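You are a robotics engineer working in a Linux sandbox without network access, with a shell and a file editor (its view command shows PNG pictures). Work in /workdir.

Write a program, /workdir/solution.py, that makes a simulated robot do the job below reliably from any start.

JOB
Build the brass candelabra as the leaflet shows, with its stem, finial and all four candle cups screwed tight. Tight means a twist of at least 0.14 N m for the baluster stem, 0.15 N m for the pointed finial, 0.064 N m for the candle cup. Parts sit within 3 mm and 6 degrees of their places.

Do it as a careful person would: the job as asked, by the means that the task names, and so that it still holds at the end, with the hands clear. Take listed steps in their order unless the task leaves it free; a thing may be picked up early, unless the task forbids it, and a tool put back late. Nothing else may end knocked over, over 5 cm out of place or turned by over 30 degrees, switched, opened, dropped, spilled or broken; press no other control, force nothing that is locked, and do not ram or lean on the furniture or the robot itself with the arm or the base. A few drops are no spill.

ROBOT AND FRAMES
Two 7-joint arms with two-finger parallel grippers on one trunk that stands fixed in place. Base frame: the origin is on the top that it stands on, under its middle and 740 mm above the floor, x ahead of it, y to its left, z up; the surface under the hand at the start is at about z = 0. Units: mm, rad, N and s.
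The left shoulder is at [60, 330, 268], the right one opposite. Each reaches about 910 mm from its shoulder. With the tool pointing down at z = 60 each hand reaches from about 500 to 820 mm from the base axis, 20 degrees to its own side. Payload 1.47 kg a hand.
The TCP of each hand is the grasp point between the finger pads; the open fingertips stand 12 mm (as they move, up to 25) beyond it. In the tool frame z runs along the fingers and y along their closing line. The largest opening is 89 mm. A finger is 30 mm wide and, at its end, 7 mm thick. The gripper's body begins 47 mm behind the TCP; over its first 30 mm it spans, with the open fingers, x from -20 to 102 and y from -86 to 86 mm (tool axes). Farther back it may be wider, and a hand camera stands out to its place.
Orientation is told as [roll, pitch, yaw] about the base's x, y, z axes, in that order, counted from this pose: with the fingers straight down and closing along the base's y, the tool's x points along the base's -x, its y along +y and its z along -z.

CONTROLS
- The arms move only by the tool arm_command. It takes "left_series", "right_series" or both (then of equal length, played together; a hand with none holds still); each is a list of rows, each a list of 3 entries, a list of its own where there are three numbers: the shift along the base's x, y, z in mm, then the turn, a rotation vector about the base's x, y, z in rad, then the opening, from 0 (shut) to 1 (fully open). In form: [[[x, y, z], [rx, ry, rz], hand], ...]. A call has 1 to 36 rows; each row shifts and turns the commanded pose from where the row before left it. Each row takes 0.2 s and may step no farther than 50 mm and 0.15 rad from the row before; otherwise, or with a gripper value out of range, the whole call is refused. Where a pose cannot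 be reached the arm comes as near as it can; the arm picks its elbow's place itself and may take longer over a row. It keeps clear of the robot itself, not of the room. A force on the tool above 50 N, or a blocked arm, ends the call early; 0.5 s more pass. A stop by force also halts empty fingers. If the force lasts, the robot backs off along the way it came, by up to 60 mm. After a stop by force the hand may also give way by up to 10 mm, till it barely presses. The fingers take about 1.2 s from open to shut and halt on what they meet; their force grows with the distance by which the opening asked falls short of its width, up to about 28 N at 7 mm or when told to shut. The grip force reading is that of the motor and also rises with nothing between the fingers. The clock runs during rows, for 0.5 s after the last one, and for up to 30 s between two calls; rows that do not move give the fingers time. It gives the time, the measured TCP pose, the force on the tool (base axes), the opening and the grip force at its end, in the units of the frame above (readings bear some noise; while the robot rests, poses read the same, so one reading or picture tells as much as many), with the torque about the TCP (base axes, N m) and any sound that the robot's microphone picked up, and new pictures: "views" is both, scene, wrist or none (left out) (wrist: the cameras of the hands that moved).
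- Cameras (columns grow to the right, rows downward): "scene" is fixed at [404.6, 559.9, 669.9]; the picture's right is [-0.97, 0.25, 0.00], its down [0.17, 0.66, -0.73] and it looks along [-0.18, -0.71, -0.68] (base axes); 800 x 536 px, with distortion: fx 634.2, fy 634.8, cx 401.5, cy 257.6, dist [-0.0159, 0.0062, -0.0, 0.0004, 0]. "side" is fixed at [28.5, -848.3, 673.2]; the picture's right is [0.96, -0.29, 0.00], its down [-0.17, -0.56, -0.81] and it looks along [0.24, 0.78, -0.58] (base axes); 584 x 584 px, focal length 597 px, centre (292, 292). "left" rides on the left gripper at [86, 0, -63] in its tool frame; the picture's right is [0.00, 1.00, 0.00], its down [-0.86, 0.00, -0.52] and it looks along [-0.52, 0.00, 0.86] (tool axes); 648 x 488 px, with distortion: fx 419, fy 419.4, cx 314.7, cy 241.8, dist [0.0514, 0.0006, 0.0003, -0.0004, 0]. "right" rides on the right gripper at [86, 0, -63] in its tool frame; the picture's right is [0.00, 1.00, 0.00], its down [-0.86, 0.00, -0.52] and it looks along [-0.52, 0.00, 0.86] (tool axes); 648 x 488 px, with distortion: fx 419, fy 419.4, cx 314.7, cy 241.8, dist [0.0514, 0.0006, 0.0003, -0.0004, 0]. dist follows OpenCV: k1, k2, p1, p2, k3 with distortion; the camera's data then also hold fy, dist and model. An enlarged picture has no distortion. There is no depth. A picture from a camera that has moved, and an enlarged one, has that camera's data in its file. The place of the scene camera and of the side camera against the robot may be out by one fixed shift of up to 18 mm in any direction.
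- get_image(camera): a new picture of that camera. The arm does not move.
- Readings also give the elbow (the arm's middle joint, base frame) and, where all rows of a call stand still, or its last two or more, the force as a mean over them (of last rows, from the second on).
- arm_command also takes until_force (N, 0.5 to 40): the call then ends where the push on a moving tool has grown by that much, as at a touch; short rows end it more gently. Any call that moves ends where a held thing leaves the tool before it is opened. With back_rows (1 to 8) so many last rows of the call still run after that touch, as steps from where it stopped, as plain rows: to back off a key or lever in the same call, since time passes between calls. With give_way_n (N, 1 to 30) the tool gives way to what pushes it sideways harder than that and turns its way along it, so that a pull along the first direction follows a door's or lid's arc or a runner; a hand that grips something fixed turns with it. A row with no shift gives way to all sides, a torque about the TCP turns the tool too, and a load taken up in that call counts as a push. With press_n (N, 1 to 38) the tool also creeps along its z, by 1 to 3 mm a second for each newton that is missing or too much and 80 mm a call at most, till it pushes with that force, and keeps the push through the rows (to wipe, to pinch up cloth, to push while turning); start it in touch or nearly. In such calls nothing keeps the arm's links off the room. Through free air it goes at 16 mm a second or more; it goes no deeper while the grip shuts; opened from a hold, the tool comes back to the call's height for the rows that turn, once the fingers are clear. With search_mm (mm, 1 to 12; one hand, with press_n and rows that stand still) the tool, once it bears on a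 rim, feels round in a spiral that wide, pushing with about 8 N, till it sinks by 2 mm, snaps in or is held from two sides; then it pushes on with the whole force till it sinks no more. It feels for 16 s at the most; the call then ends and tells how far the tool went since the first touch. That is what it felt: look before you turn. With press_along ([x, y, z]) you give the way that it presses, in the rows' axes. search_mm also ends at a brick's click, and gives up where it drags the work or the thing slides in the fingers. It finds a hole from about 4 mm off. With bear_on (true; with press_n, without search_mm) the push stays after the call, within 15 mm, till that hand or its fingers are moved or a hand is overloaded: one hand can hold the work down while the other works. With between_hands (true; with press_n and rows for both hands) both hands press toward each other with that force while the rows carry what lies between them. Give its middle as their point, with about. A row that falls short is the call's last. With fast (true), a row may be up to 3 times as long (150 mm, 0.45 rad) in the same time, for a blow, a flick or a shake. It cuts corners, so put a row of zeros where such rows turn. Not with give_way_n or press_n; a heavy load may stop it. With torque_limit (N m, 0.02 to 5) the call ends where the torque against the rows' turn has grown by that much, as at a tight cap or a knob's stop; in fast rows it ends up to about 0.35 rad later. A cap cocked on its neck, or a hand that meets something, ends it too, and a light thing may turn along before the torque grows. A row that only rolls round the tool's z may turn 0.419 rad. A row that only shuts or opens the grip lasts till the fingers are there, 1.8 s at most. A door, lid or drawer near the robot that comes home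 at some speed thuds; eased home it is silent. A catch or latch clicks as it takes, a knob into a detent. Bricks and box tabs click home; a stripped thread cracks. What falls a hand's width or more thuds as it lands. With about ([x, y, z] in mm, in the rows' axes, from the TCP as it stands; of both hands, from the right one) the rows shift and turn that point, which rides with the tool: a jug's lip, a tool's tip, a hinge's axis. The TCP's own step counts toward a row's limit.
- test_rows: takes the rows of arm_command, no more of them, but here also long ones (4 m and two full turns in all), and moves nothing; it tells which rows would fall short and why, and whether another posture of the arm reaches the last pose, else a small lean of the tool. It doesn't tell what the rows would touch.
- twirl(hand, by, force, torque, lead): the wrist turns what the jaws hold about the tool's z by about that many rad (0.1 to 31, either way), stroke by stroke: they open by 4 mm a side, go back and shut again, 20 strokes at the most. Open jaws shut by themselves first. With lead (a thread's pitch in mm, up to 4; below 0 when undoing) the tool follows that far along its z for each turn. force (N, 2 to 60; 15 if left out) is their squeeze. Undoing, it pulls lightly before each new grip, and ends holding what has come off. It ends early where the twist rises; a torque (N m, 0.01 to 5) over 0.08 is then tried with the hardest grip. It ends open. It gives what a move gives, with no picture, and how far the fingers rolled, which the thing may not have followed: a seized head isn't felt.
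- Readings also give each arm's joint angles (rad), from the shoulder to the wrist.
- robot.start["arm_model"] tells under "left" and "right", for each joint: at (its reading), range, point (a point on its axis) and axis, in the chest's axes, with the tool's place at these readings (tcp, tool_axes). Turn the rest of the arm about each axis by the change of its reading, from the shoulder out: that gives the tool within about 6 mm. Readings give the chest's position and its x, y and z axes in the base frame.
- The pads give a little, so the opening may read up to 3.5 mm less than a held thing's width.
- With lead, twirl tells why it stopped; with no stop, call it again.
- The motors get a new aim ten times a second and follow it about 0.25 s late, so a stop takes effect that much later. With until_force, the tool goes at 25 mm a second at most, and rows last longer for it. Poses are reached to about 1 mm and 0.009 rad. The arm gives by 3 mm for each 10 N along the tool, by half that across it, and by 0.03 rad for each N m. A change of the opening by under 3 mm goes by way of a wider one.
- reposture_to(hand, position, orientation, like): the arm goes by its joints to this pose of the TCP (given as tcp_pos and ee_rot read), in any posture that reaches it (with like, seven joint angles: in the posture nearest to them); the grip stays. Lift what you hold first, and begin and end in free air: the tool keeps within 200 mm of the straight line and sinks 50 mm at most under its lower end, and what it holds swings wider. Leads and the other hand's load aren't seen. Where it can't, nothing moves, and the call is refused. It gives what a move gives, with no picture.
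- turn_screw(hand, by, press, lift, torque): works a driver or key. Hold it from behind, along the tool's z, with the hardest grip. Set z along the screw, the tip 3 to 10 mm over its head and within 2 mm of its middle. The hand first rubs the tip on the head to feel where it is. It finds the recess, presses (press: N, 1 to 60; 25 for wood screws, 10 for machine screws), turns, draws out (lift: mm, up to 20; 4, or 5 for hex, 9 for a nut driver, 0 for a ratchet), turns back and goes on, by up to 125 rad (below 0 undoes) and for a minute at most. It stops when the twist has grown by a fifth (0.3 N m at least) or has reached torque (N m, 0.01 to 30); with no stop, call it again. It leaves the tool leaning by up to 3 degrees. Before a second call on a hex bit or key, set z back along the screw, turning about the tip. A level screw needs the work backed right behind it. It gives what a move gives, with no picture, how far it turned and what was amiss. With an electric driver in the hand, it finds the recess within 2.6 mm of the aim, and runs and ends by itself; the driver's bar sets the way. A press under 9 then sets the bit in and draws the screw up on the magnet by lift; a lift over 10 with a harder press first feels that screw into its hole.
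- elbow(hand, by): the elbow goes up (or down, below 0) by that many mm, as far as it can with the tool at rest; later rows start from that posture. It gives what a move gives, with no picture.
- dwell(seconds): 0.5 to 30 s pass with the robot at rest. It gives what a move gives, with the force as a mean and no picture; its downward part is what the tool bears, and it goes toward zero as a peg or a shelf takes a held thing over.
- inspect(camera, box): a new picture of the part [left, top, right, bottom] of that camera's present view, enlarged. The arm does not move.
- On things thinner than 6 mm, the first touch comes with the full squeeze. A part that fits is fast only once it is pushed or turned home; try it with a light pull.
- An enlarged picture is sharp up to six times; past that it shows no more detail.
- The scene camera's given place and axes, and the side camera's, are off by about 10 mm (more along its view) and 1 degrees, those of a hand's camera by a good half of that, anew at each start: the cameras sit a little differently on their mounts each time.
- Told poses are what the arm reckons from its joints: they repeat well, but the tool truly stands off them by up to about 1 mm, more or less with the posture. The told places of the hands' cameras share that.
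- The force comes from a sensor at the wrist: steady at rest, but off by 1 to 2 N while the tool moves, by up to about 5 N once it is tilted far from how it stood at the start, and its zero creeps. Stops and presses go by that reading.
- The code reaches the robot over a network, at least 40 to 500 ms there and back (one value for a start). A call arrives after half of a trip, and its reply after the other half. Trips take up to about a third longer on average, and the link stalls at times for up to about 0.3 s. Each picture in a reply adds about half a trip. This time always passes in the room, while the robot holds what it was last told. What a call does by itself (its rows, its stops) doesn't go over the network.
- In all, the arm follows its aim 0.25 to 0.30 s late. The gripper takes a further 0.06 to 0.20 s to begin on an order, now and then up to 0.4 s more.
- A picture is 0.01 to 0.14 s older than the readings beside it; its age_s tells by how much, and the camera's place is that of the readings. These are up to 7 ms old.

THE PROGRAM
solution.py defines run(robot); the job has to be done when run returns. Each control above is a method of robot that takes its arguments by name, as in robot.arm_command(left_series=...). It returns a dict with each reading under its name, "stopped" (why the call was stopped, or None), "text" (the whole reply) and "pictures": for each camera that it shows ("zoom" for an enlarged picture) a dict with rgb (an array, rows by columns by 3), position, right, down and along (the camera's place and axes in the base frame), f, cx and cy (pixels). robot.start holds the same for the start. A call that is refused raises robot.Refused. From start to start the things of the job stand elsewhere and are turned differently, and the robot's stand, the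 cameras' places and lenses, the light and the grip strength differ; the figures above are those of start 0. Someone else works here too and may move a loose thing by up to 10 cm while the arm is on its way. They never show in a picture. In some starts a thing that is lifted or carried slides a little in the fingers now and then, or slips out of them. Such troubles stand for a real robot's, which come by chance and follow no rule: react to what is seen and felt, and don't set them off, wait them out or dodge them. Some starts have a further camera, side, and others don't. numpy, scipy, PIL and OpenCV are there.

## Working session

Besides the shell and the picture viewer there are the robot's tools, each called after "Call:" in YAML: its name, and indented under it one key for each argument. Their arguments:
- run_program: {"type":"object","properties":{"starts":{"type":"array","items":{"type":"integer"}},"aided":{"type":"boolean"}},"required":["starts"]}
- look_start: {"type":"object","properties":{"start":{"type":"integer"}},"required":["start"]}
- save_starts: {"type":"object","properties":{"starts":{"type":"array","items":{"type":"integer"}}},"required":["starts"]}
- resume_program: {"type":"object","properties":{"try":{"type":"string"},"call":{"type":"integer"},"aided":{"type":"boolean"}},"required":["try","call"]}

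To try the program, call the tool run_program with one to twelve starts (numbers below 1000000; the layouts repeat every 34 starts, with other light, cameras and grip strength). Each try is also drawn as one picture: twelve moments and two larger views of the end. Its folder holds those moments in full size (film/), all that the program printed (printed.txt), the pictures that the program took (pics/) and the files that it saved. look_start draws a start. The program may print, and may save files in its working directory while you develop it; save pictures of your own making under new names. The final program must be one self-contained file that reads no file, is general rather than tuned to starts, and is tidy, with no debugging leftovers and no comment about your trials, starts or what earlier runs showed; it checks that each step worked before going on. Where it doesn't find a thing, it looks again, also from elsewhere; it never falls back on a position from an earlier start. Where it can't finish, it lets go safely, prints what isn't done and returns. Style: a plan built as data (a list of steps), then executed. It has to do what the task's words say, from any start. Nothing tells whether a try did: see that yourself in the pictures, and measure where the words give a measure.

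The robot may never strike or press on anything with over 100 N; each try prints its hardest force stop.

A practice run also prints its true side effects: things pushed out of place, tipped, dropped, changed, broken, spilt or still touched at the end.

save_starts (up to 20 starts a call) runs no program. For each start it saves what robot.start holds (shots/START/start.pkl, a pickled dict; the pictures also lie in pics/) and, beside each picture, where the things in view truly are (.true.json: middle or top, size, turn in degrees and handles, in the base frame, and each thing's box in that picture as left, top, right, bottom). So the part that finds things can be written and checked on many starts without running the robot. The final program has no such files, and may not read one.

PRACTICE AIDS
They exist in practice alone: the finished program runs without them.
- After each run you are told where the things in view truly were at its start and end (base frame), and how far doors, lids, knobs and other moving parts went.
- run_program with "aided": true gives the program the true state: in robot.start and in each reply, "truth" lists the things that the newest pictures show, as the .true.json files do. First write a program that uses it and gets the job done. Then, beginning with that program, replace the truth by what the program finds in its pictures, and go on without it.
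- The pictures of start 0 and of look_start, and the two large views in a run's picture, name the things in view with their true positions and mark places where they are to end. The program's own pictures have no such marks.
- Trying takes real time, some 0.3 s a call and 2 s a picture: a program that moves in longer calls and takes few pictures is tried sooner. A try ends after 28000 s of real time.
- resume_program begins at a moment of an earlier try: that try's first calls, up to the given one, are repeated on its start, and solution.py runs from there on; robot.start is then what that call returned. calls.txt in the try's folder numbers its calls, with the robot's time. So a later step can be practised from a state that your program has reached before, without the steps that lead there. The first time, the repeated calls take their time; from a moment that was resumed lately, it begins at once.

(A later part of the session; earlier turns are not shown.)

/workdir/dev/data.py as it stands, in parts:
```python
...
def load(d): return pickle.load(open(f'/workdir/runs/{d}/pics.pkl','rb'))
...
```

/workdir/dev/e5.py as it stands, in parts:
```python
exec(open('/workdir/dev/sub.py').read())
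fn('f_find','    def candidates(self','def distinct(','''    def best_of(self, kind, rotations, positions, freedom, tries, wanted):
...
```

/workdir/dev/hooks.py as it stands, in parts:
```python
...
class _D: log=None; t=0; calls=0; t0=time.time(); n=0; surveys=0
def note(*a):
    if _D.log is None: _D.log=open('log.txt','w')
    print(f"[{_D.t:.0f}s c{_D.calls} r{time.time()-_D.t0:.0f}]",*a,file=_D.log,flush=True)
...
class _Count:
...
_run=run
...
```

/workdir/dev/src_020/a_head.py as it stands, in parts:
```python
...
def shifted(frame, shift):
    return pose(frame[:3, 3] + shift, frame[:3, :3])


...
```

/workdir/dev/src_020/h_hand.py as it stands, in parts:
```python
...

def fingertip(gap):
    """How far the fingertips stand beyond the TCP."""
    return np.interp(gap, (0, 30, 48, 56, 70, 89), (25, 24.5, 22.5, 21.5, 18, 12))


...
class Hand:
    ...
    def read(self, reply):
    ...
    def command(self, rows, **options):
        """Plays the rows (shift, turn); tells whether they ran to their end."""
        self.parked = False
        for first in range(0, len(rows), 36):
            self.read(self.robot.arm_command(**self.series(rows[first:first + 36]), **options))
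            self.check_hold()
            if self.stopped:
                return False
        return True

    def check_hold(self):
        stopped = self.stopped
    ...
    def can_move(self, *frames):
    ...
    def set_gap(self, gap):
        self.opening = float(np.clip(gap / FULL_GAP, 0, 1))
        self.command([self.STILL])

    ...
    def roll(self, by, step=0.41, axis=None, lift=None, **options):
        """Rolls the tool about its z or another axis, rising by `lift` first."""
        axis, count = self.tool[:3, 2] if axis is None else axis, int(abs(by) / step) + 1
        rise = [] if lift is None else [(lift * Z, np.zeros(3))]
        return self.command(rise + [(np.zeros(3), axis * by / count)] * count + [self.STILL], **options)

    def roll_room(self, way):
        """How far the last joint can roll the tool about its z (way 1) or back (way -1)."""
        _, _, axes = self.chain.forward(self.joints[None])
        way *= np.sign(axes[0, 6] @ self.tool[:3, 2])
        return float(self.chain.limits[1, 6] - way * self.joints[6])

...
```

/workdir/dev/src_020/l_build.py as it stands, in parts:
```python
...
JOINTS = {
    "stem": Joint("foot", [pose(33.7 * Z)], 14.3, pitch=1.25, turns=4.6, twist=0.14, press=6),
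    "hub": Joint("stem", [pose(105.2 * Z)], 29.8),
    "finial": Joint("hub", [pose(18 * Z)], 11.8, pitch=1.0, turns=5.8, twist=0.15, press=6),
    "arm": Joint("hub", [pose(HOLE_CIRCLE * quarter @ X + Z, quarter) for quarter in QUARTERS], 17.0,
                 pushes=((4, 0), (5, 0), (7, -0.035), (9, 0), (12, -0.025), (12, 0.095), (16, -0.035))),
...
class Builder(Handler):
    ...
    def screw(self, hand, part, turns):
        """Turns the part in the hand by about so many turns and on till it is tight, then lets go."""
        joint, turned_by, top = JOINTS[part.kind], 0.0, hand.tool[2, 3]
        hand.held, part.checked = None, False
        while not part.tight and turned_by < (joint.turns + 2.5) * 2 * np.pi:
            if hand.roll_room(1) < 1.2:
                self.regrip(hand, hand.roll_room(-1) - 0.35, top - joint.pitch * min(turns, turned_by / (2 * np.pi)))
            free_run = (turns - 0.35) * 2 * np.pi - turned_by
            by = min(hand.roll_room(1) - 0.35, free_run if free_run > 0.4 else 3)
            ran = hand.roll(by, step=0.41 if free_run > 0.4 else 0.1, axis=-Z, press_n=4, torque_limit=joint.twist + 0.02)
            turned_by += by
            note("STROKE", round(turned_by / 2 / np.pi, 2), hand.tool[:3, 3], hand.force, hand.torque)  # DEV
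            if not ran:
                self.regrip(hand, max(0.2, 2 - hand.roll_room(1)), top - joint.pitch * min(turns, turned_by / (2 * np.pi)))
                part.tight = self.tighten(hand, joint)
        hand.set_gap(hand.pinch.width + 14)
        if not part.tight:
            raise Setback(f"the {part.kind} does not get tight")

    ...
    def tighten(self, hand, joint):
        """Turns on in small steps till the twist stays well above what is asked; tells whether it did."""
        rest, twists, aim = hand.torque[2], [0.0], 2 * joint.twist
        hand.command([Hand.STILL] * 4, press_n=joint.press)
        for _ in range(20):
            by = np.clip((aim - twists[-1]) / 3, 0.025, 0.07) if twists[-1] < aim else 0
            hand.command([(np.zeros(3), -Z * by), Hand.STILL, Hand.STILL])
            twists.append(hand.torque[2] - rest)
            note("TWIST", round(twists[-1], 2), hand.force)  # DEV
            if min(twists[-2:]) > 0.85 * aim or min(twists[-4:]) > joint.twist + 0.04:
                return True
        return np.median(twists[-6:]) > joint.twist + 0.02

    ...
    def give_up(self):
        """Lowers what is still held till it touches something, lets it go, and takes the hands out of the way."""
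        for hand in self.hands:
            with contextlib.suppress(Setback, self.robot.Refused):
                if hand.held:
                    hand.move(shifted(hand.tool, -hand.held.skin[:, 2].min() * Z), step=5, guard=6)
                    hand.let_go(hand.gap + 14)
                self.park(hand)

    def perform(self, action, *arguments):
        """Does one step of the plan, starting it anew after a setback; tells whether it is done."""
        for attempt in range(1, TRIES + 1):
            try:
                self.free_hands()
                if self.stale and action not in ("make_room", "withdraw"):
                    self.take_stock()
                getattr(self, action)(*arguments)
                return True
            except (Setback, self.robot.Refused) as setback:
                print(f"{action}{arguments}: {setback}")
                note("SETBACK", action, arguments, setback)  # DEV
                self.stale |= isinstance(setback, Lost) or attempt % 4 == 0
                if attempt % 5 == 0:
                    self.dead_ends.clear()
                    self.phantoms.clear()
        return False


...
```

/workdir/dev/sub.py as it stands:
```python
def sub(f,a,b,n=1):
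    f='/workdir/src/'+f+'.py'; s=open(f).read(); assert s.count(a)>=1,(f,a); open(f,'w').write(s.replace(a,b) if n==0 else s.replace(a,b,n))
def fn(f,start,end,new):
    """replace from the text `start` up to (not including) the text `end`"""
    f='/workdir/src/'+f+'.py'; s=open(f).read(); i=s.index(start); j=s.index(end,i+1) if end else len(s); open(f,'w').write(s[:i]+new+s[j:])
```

```bash
cd /workdir && sed -n 60,297p src/i_plan.py; cat src/c_kin.py
```

```text
def box_distances(frame, gap, points):
    """The distance of each point from the fingers (first row) and from the rest of the gripper; negative within."""
    local = np.float32(apply(inverse(frame), points))
    local[:, 1] = np.abs(local[:, 1])
    boxes = gripper_boxes(gap)[:, :, None]
    distances = np.maximum(boxes[:, 0] - local, local - boxes[:, 1]).max(2)
    return np.array([distances[:2].min(0), distances[2:].min(0)])


def backed_off(tool, by):
    return shifted(tool, -by * tool[:3, 2])


def excess_depth(tool, gap, floor=0.0):
    """How far a tool has to back off for its fingers to stay clear of the floor."""
    return max(0, floor + 1.2 - lowest_points(tool, gap)[0]) / max(-tool[2, 2], 0.1)


def grasps_of(part):
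    """Every grasp on a part in which only the pads meet it; on a part that lies, one of them comes straight from above."""
    grasps, up, lies, skin = [], part.frame[2, :3], np.sin(part.tilt) > 0.3, part.skin
    for pinch in PINCHES[part.kind]:
        axis = unit(np.array(pinch.axis, float))
        first = np.array(pinch.closing, float) if pinch.closing else unit(np.cross(axis, up)) if lies else Y
        tipped = np.arctan2(np.cross(axis, up) @ first, axis @ up) if lies else 0.0
        floor = np.clip(skin[apart(skin, apply(part.frame, np.array(pinch.point))) < 30, 2].min() - 1, 0, RACK_PLATE)
        sides = [side for side in STEPS_ROUND if not pinch.closing or abs(np.sin(side)) < np.sin(pinch.play + 0.01)]
        for side, lean in itertools.product(sides, STEPS_ROUND):
            closing = turn(axis * side) @ first
            along = turn(closing * (lean + tipped * (1 if closing @ first > 0 else -1))) @ -axis
            if along @ up > -0.45:
                continue
            across = np.cross(closing, along)
            tcp = (pinch.point - along * (fingertip(pinch.width) - pinch.depth)
                   + across * (across @ pinch.offset + pinch.aside * np.sign(across @ up)))
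            grasp = Grasp(pose(tcp, np.c_[across, closing, along]), pinch)
            back = excess_depth(part.frame @ grasp.tool, grasp.gap, floor)
            hides_peg = part.kind == "arm" and pinch.use == "fit" and across @ X > 0
            grasp = Grasp(backed_off(grasp.tool, back), pinch, pinch.cost + 0.4 * back + 1.2 * hides_peg)
            if back < pinch.spare and box_distances(grasp.tool, grasp.gap, part.shape.skin).min() > 1.5:
                grasps.append(grasp)
    return grasps


def only(condition):
    """A cost that rules out whatever does not meet the condition."""
    return np.where(condition, 0.0, np.inf)


def lean_of(tools):
    return np.arccos(np.clip(-tools[..., 2, 2], -1, 1))


def lean_cost(tools):
    """An upright tool is best; of a leaning one, the camera should be on top."""
    return 1.5 * lean_of(tools) + 1.5 * lean_of(tools) ** 2 + 2 * np.maximum(0, -tools[..., 2, 0])


@dataclass
class Goal:
    """Where a part is to go: any of some poses, each with a cost."""
    frames: list
    rate: Callable  # gives for a grasp what each of the tool's poses there costs besides
    costs: np.ndarray = 0.0
    depth: float = 0.0  # how far the part goes down over a stud or into a hole
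    lean_weight: float = 0.6

    def tool_costs(self, grasp):
        ends = np.array(self.frames) @ grasp.tool
        return self.costs + self.rate(grasp, ends) + self.lean_weight * lean_cost(ends)


@dataclass
class Route:
    """The way down to a tool pose: from a gate in free air, by a pose to look from."""
    hand: Hand
    gate: np.ndarray
    hover: np.ndarray
    end: np.ndarray
    joints: np.ndarray  # at the gate
    cost: float
    goal: np.ndarray = None  # the part's pose at the end


@dataclass
class Transfer:
    part: Part
    grasp: Grasp
    fetch: Route
    bring: Route
    cost: float


def guarded_axes(hand):
    """Upright axes that the robot keeps an arm away from (place, lowest and highest point): its posts and its other shoulder.

    With each, the room needed by the balls of the forearm and the wrist, by the gripper and by the camera.
    """
    posts = [(place, 0, 268, [108] * 6 + [135, 0, 0]) if place[1] else (place, 0, 330, [90] * 7 + [0, 0]) for place in POSTS]
    return posts + [((135, -330 * hand.outward), 268, 560, [105] * 7 + [116, 90])]


class Planner:
    """Rates tool poses and routes among the ground and some solids (sets of points)."""

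    def __init__(self, ground, solids, dead_ends, misses, reach):
        self.dead_ends, self.misses, self.reach = dead_ends, misses, reach
        ring = np.c_[np.cos(STEPS_ROUND), np.sin(STEPS_ROUND)]
        self.posts = cKDTree(np.concatenate([np.insert(place + radius * ring, 2, z, 1) for place, radius in POSTS.items()
                                             for z in range(10, 330, 12)]))
        self.hard = cKDTree(np.concatenate(solids + [[-1e3 * X]]))
        self.soft = cKDTree(ground.points)
        self.room = cKDTree(np.concatenate(solids + [ground.points]))

    def crowding(self, frame, gap, load=None, needed=(1.0, 5.0)):
        """The cost of having the gripper (with the points of a load) at a pose; infinite where it would hit a part or the table."""
        fingers, body = lowest_points(frame, gap)
        if fingers < 0.6 or body < 12:
            return np.inf
        cost = 0.0
        for tree, hit in ((self.hard, np.inf), (self.posts, np.inf), (self.soft, 2.5)):
            near = tree.data[tree.query_ball_point(apply(frame, np.array([15, 0, -100])), 175)]
            if len(near):
                margins = box_distances(frame, gap, near) - np.array(needed)[:, None]
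                worst = margins.min()
                cost += 2 * max(0, 1 - max(worst, 0) / 8) ** 2 + (hit * (0.5 + np.sum(margins < -1) / 8) if worst < 0 else 0)
            if load is not None and tree is not self.posts and tree.query(apply(frame, load), distance_upper_bound=5)[0].min() < 5:
                cost += 2.5 * hit
        return cost

    def misgivings(self, tool):
        """The cost of a grasp for being like those that have failed."""
        return sum(1 + 2.5 * (abs(tool[:3, 1] @ miss[:3, 1]) > 0.9) for miss in self.misses if length((tool - miss)[:3, 3]) < 20)

    def posture_costs(self, hand, joints):
        """The cost of each posture: its strain, and how near the links come to the table, the things on it and the robot."""
        links = hand.chain.links(joints)
        room = np.minimum(self.room.query(links[:, :-2], distance_upper_bound=100)[0], links[:, :-2, 2]).min(1)
        cost = hand.chain.strain(joints) + only(room > 58) + np.maximum(0, 85 - room) / 10
        spare = (WALLS - np.abs(links[..., :2])).min((1, 2))
        cost += only(spare > 0) + np.maximum(0, 60 - spare) / 20
        for place, low, high, needed in guarded_axes(hand):
            heights = links[:, 3:, 2]
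            spare = (np.hypot(apart(links[:, 3:], place), heights - np.clip(heights, low, high)) - needed).min(1)
            cost += only(spare > 0) + np.maximum(0, 18 - spare) / 6
        return cost + only((cost < 50) & (apart(links[:, -2], hand.chain.shoulder) < self.reach))

    def postures(self, hand, frames):
        """The best posture for each tool pose, and its cost."""
        frames = np.array(frames)
        joints, reached = hand.chain.solve_anew(frames)
        costs = np.full(reached.shape, np.inf)
        if reached.any():
            costs[reached] = self.posture_costs(hand, joints[reached])
        best, costs = joints[np.arange(len(frames)), costs.argmin(1)], costs.min(1)
        for side, end in self.dead_ends:
            near = (np.linalg.norm((frames - end)[:, :3, 3], axis=1) < 40) & (side == hand.side)
            costs += near * 1.0 + only(~near | ((frames * end)[:, :3, :3].sum((1, 2)) < 1 + 2 * np.cos(0.32)))
        return best, costs

    def follow(self, hand, start, end, joints, gap, load=None):
        """The posture after a straight move and the move's worst cost."""
        frames = between(start, end, int(max(length((end - start)[:3, 3]) / 30, angle(start[:3, 0], end[:3, 0]) / 0.3)) + 1)
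        postures = []
        for frame in frames:
            solved, reached = hand.chain.solve(frame[None], joints[None], steps=8)
            if not reached[0] or np.abs(solved[0] - joints).max() > 0.8:
                return joints, np.inf
            joints = solved[0]
            postures.append(joints)
        return joints, self.posture_costs(hand, np.array(postures)).max() + max(self.crowding(frame, gap, load) for frame in frames)

    def route(self, hand, end, joints, gap, backs, load=None):
        """The first clear way out from a tool pose, backing off by one of the given shifts and then rising; or None."""
        for back in backs:
            hover = shifted(end, back)
            at_hover, cost = self.follow(hand, end, hover, joints, gap)
            if np.isinf(cost) or np.isinf(self.crowding(hover, gap, load)):
                continue
            rise, inward = max(SAFE_HEIGHT - hover[2, 3], 1), unit((hand.chain.shoulder - hover[:3, 3]) * [1, 1, 0])
            for shift in (rise * Z, rise * Z - 0.5 * rise * end[:3, 2] * [1, 1, 0], rise * Z + 0.5 * rise * inward, rise * Z - 0.5 * rise * inward):
                at_gate, more = self.follow(hand, hover, shifted(hover, shift), at_hover, gap, load)
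                if more < cost + 4:
                    return Route(hand, shifted(hover, shift), hover, end, at_gate, max(cost, more))
        return None

    def bring(self, hand, part, grasp, goal):
        """The cheapest route that brings a part, held with this grasp, down onto the goal; or None."""
        ends, load = np.array(goal.frames) @ grasp.tool, apply(inverse(grasp.tool), part.shape.skin[:150])
        (joints, strains), extras = self.postures(hand, ends), goal.tool_costs(grasp)
        best, tries = None, 0
        for i in np.argsort(strains + extras):
            if np.isinf(strains[i] + extras[i]) or tries > 5 or (best and strains[i] + extras[i] > best.cost - 0.5):
                break
            crowding = self.crowding(ends[i], grasp.gap)
            if np.isfinite(crowding):
                tries += 1
                route = self.route(hand, ends[i], joints[i], grasp.gap, [(goal.depth + up) * Z for up in (55, 85, 30)], load)
                if route:
                    route.cost, route.goal = max(route.cost, strains[i] + crowding) + extras[i], goal.frames[i]
                    best = route if not best or route.cost < best.cost else best
        return best

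    def transfer(self, hands, part, goal, onward=None):
        """The cheapest way to take a part to a goal, or None; onward is the planner for the way from the pick on."""
        picks = []
        for grasp in grasps_of(part):
            tool, at_goal = part.frame @ grasp.tool, goal.tool_costs(grasp).min()
            picks.append((grasp.cost + lean_cost(tool) + self.misgivings(tool) + at_goal, at_goal, grasp))
        picks = sorted((pick for pick in picks if np.isfinite(pick[0])), key=lambda pick: pick[0])
        queue, best, order, tried = [], None, itertools.count(), []
        while hands := [hand for hand in hands if tried.count(hand) < 30]:
            queue = sorted(entry for entry in queue if entry[4] in hands)
            while picks and (not queue or picks[0][0] < queue[0][0]):
                batch, picks = picks[:48], picks[48:]
                batch = [(cost + self.crowding(part.frame @ grasp.tool, grasp.gap), at_goal, grasp) for cost, at_goal, grasp in batch]
                batch = [pick for pick in batch if np.isfinite(pick[0])]
                for hand in hands if batch else ():
                    postures = self.postures(hand, [part.frame @ grasp.tool for _, _, grasp in batch])
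                    for (cost, at_goal, grasp), joints, strain in zip(batch, *postures):
                        if np.isfinite(strain):
                            heapq.heappush(queue, (cost + strain, next(order), strain, at_goal, hand, grasp, joints))
            if not queue or (best and queue[0][0] > best.cost - 1):
                break
            cost, _, strain, at_goal, hand, grasp, joints = heapq.heappop(queue)
            tried.append(hand)
            end, load = part.frame @ grasp.tool, apply(inverse(grasp.tool), part.shape.skin[:150])
            fetch = self.route(hand, end, joints, grasp.gap, [-back * end[:3, 2] for back in (130, 190, 80)], load)
            bring = fetch and (onward or self).bring(hand, part, grasp, goal)
            if bring:
                cost += 0.5 * max(0, fetch.cost - strain) + bring.cost - at_goal
                best = Transfer(part, grasp, fetch, bring, cost) if not best or cost < best.cost else best
            if fetch and part.kind != "arm" and not (bring and part.kind == "hub"):
                queue = [entry for entry in queue if entry[4] is not hand or entry[5].pinch is not grasp.pinch
                         or np.abs(entry[5].tool[2, :3] - grasp.tool[2, :3]).max() > 0.01]
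        return best

# ---------------------------------------------------------------- kinematics

class Chain:
    """Forward and inverse kinematics of one arm, for many poses at once."""

    def __init__(self, start, side):
        model, chest = start["arm_model"][side], np.array(start["chest position"])
        self.at, self.limits = np.array(model["at"]), np.array(model["range"]).T
        self.points, self.axes = np.array(model["point"]) + chest, unit(np.array(model["axis"]))
        self.tool = pose(np.array(model["tcp"]) + chest, nearest_rotation(np.array(model["tool_axes"]).T))
        self.cross = np.array([np.cross(np.eye(3), axis) for axis in self.axes])
        self.shoulder = self.points[0]

    def forward(self, joints):
        """Tool poses, and the point and axis of every joint."""
        count = len(joints)
        rotation, origin = np.tile(np.eye(3), (count, 1, 1)), np.zeros((count, 3))
        points, axes = np.empty((count, 7, 3)), np.empty((count, 7, 3))
        for i, cross in enumerate(self.cross):
            points[:, i], axes[:, i] = rotation @ self.points[i] + origin, rotation @ self.axes[i]
            by = (joints[:, i] - self.at[i])[:, None, None]
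            rotation = rotation @ (np.eye(3) + np.sin(by) * cross + (1 - np.cos(by)) * (cross @ cross))
            origin = points[:, i] - rotation @ self.points[i]
        frames = np.tile(np.eye(4), (count, 1, 1))
        frames[:, :3, :3], frames[:, :3, 3] = rotation, origin
        return frames @ self.tool, points, axes

    def solve(self, frames, seeds, steps=20):
        """Newton's method from the seeds, whose third joint is kept; gives the joints and whether each pose was reached."""
        joints = np.array(seeds, float)
        for _ in range(steps):
            tools, points, axes = self.forward(joints)
            error = np.c_[(frames[:, :3, 3] - tools[:, :3, 3]) / 300,
                          rotation_vector(frames[:, :3, :3] @ tools[:, :3, :3].transpose(0, 2, 1))]
            jacobian = np.concatenate([np.cross(axes, tools[:, None, :3, 3] - points) / 300, axes], 2)
            jacobian[:, 2] = 0
            if np.abs(error).max() < 1e-3:
                break
            normal = jacobian.transpose(0, 2, 1) @ jacobian + 2e-4 * np.eye(6)
            change = (jacobian @ np.linalg.solve(normal, error[..., None]))[..., 0]
            joints += change / np.maximum(1, np.abs(change).max(1, keepdims=True) / 0.5)
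            joints[:, 0::2] = (joints[:, 0::2] + np.pi) % (2 * np.pi) - np.pi
        inside = ((joints > self.limits[0] + 0.06) & (joints < self.limits[1] - 0.06)).all(1)
        return joints, inside & (np.abs(error).max(1) < 2e-3)

    def strain(self, joints):
        """How awkward postures are: the plain one has the elbow up and the wrist bent, but not turned."""
        margin = np.minimum(joints - self.limits[0], self.limits[1] - joints)
        return (0.6 * np.abs(joints[:, 2]) + 0.5 * np.abs(joints[:, 4]) + 3 * np.maximum(0, np.abs(joints[:, 4]) - 2)
                + 4 * np.maximum(0, 0.4 - joints[:, 5]) + 50 * (joints[:, 5] < 0.1)
                + 4 * np.maximum(0, 0.35 - margin).sum(1) + np.maximum(0, joints[:, 3] - 2.6))

    def solve_anew(self, frames):
        """Several postures for each pose, from seeds with the elbow and the wrist set differently, and which of them reach it."""
        wrists = frames[:, :3, 3] - 220 * frames[:, :3, 2] - self.shoulder
        seeds = np.tile([[-0.7 * elbow, 0, elbow, 1.3, wrist, bend, 0.0] for elbow, wrist, bend in
                         ((0, 0, 1.2), (0, 1.5, 1), (0, -1.5, 1), (0.7, 0, 1.2), (-0.7, 0, 1.2))], (len(frames), 1, 1))
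        seeds[..., 0] += self.axes[0, 2] * np.arctan2(wrists[:, 1], wrists[:, 0])[:, None]
        frames, seeds, shape = np.repeat(frames, seeds.shape[1], 0), seeds.reshape(-1, 7), seeds.shape
        tools, _, axes = self.forward(seeds)
        seeds[:, 6] = np.arctan2((np.cross(tools[:, :3, 0], frames[:, :3, 0]) * axes[:, 6]).sum(1), (tools * frames)[:, :3, 0].sum(1))
        joints, reached = self.solve(frames, seeds)
        return joints.reshape(shape), reached.reshape(shape[:2])

    def posture(self, frame):
        """The least awkward posture that reaches a pose."""
        joints, reached = self.solve_anew(frame[None])
        return joints[0, np.argmin(self.strain(joints[0]) + 100 * ~reached[0])]

    def links(self, joints):
        """For each posture, the centres of balls that fill the arm's links from the elbow on, then the gripper and its camera."""
        tools, points, axes = self.forward(joints)
        forearm = axes[:, 4] * np.sign(((points[:, 3] - points[:, 4]) * axes[:, 4]).sum(1))[:, None]
        corners = [points[:, 2], points[:, 3], points[:, 4] + 260 * forearm, points[:, 4], points[:, 6]]
        balls = [a + share * (b - a) for (a, b), count in zip(itertools.pairwise(corners), (1, 2, 5, 2))
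                 for share in np.arange(1, count + 1) / count]
        return np.stack(balls + [tools[:, :3] @ point for point in ((0, 0, -110, 1), (86, 0, -80, 1))], 1)
```

```bash
cd /workdir && cat dev/hooks.py dev/build.py; python3 - <<'E'
import json,glob
f=sorted(glob.glob('shots/0/pics/*scene*.true.json'))[0]
d=json.load(open(f)); print(type(d)); print(json.dumps(d)[:900])
E
```

```text
# ---- dev hooks
import os, pickle, time, traceback
np.set_printoptions(precision=2,suppress=True,linewidth=200)
DEBUG=None
class _D: log=None; t=0; calls=0; t0=time.time(); n=0; surveys=0
def note(*a):
    if _D.log is None: _D.log=open('log.txt','w')
    print(f"[{_D.t:.0f}s c{_D.calls} r{time.time()-_D.t0:.0f}]",*a,file=_D.log,flush=True)
def trace(hand,r):
    _D.t=r['t']; extra=[l[:150] for l in r['text'].split('\n') if not l.startswith(('left_','right_','chest','t:'))] if _D.calls else []
    note('  .',hand.side[0],r[hand.side+'_tcp_pos'],np.array(r[hand.side+'_ee_rot']),'F',r[hand.side+'_force'],'T',r[hand.side+'_wrist_torque'],'g',r[hand.side+'_finger_gap'],'q',hand.joints,*extra)
def describe(x):
    if isinstance(x,Transfer): return f"{x.part.kind} {x.part.centre.round()} tilt {np.degrees(x.part.tilt):.0f} pinch {PINCHES[x.part.kind].index(x.grasp.pinch)} cost {x.cost:.1f} fetch {describe(x.fetch)} bring {describe(x.bring)}"
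    return f"{x.hand.side[0]}{x.end[:3,3].round()} lean {np.degrees(lean_of(x.end)):.0f} c{x.cost:.1f}"
def keep(bench,views):
    note('STOCK',len(bench.parts),[(p.kind,p.centre.round().astype(int).tolist(),int(np.degrees(p.tilt)),round(p.support,2)) for p in bench.loose()])
    pickle.dump(dict(parts=[(p.kind,p.frame,p.support,p.mounted) for p in bench.parts],ground=bench.ground.__dict__,
        lens={h.side:h.lens.__dict__ for h in bench.hands},views=[dict(v.__dict__,rgb=cv2.imencode('.jpg',v.rgb,[1,95])[1],lens='left' if v.lens is bench.hands[0].lens else 'right') for v in views]),open(f'stock{_D.surveys}.pkl','wb')); _D.surveys+=1
def record(part,seen,views,tag='fit',axes=np.eye(3)):
    _D.n+=1; d=(seen.centre-part.centre)@axes; w=np.degrees(rotation_vector(seen.frame[:3,:3]@part.frame[:3,:3].T))@axes
    note(tag.upper(),_D.n,part.kind,'at',seen.frame[:3,3],'moved',d,w,'support',round(seen.support,2))
    os.makedirs('fits',exist_ok=True); ims=[]
    for v in views[:2]:
        im=v.rgb.copy(); p,a,o=visible_edges(part.shape,seen.frame,v)
        for uv in (v.project(p) if len(p) else []): cv2.circle(im,tuple((uv*8).round().astype(int).tolist()),8,(255,0,0),-1,cv2.LINE_AA,3)
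        ims.append(cv2.resize(im,(648,488)))
    if ims: cv2.imwrite(f'fits/{_D.n:03d}_{tag}_{part.kind}.jpg',np.hstack(ims)[:,:,::-1])
    pickle.dump(dict(kind=part.kind,guess=part.frame,seen=seen.frame,axes=axes,views=[dict(v.__dict__,rgb=cv2.imencode('.jpg',v.rgb,[1,95])[1],screens=np.float16(v.screens),load=np.float16(v.load),lens=dict(mount=v.lens.mount,table_tint=v.lens.table_tint)) for v in views]),open(f'fits/{_D.n:03d}.pkl','wb'))
class _Count:
    def __init__(s,r): s._r=r; s.start=r.start; s.Refused=r.Refused
    def __getattr__(s,k):
        f=getattr(s._r,k)
        def g(**a):
            _D.calls+=1
            return f(**a)
        return g
_run=run
def run(robot):
    try: _run(_Count(robot))
    except Exception: note(traceback.format_exc()); raise
import glob,sys,re
src=''.join(open(f).read() for f in sorted(glob.glob('/workdir/src/*.py')))
if 'final' in sys.argv:
    src=''.join(l for l in src.splitlines(True) if not l.rstrip().endswith('# DEV'))
    src=re.sub(r'\n{4,}','\n\n\n',src).rstrip()+'\n'
else: src+=open('/workdir/dev/hooks.py').read()
compile(src,'s','exec'); open('/workdir/solution.py','w').write(src); print(len(src.splitlines()),'lines')
if 'resume' in sys.argv:
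    src+=open('/workdir/dev/resume_hook.py').read()+'\n'+sys.argv[2]+'\n'
    compile(src,'s','exec'); open('/workdir/solution.py','w').write(src)
<class 'dict'>
{"time_s": 0.0, "things": [{"name": "candelabra foot", "centre": [248.0, -24.0, 24.0], "size": [116.0, 116.0, 48.0], "yaw": -70.0, "tilt": 0, "foot_top_z": [0.0, 48.0], "box": [356, 283, 435, 344]}, {"name": "arm hub", "centre": [110.0, 70.0, 9.0], "size": [55.0, 55.0, 18.0], "yaw": -174.0, "tilt": 0, "foot_top_z": [0.0, 18.0], "box": [487, 322, 529, 359]}, {"name": "scroll arm", "centre": [321.0, 180.0, 34.0], "size": [88.0, 20.0, 60.0], "yaw": -48.0, "tilt": 10, "foot_top_z": [-3.0, 71.0], "box": [349, 398, 412, 461]}, {"name": "drip pan", "centre": [166.0, -240.0, 21.0], "size": [48.0, 48.0, 10.0], "yaw": -95.0, "tilt": 0, "foot_top_z": [16.0, 26.0], "box": [397, 194, 425, 215]}, {"name": "scroll arm", "centre": [102.0, 24.0, 40.0], "size": [88.0, 20.0, 60.0], "yaw": 79.0, "tilt": 21, "foot_top_z": [-4.0, 84.0], "box": [493, 285, 518, 325]}, {"name": "drip pan", "centre": [159.0, -319
```

```bash
cd /workdir && python3 - <<'E'
exec(open('dev/sub.py').read())
sub('l_build','''        joint, turned_by, top = JOINTS[part.kind], 0.0, hand.tool[2, 3]
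        hand.held, part.checked = None, False
''','''        joint, turned_by, top, room = JOINTS[part.kind], 0.0, hand.tool[2, 3], hand.roll_room(1)
        margins = iter((0.035, 0.025, 0.015))  # where the pads slip, a new grip is tried before less is accepted
        hand.held, part.checked = None, False
''')
sub('l_build','''                part.tight = self.tighten(hand, joint)
        hand.set_gap(hand.pinch.width + 14)
''','''                part.tight = self.tighten(hand, joint) > joint.twist + next(margins, 0)
        hand.set_gap(hand.pinch.width + 14)
        if not hand.can_move(shifted(hand.tool, 100 * Z)):
            hand.roll(hand.roll_room(1) - room, axis=-Z)
''')
sub('l_build','''till the twist stays well above what is asked; tells whether it did."""''','''till the twist stays well above what is asked; gives the twist that was read twice at least."""''')
sub('l_build','''                return True
        return np.median(twists[-6:]) > joint.twist + 0.02
''','''                break
        return sorted(twists)[-2]
''')
sub('l_build','''            except (Setback, self.robot.Refused) as setback:
                print''','''            except (Setback, self.robot.Refused, *MISREADINGS) as setback:
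                print''')
sub('l_build','''isinstance(setback, Lost) or''','''isinstance(setback, (Lost, *MISREADINGS)) or''')
sub('l_build','''            with contextlib.suppress(Setback, self.robot.Refused):''','''            with contextlib.suppress(Setback, self.robot.Refused, *MISREADINGS):''')
sub('l_build','''note("SETBACK", action, arguments, setback)  # DEV''','''note("SETBACK", action, arguments, setback, traceback.format_exc() if isinstance(setback, MISREADINGS) else "")  # DEV''')
sub('h_hand','''def fingertip(gap):''','''MISREADINGS = (ValueError, LookupError, ArithmeticError, cv2.error)  # raised by the geometry where pictures show too little


def fingertip(gap):''')
s=open('dev/hooks.py').read()
s=s.replace('''    print(f"[{_D.t:.0f}s c{_D.calls} r{time.time()-_D.t0:.0f}]",*a,file=_D.log,flush=True)
''','''    print(f"[{_D.t:.0f}s c{_D.calls} r{time.time()-_D.t0:.0f}]",*a,file=_D.log,flush=True)
    if a[0] in ('STEP','TWIST') and _D.robot is not None and 'truth' in _D.robot.start:
        th=_D.robot.get_image(camera='scene')['truth']
        th=th['things'] if isinstance(th,dict) else th
        th=sorted((t['name'].split()[-1],t['centre'],t['yaw']) for t in th if t['centre'][2]>90 or 'foot' in t['name'])
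        note('TRUE',' '.join(f"{n}{'' if n not in ('arm','cup') else [int(c[0]),int(c[1])]}={y:.0f}" for n,c,y in th if n!='pan'))
''').replace('class _D: log=None;','class _D: robot=None; log=None;').replace('''    try: _run(_Count(robot))''','''    _D.robot=_Count(robot)
    try: _run(_D.robot)''')
open('dev/hooks.py','w').write(s)
E
grep -n "truth" dev/*.py | grep -v hooks | head -5 | cut -c1-200; python3 dev/build.py
```

```text
dev/calfit.py:15:    from truth import things
dev/data.py:3:from truth import SHORT
dev/data.py:13:        v=View(p,lens[p['cam']],np.array(p['state'][p['cam']+'_tcp_pos'])); v.tag=p['tag']; v.cam=p['cam']; v.truth=p['truth']; V.append(v)
dev/data.py:35:    from truth import things
dev/ex.py:47:        s.pics.append(dict(P,cam=cam,tag=tag,zoom=box is not None,state={k:v for k,v in s.last.items() if k not in('pictures','text')},truth=r.get('truth')))
2166 lines
```

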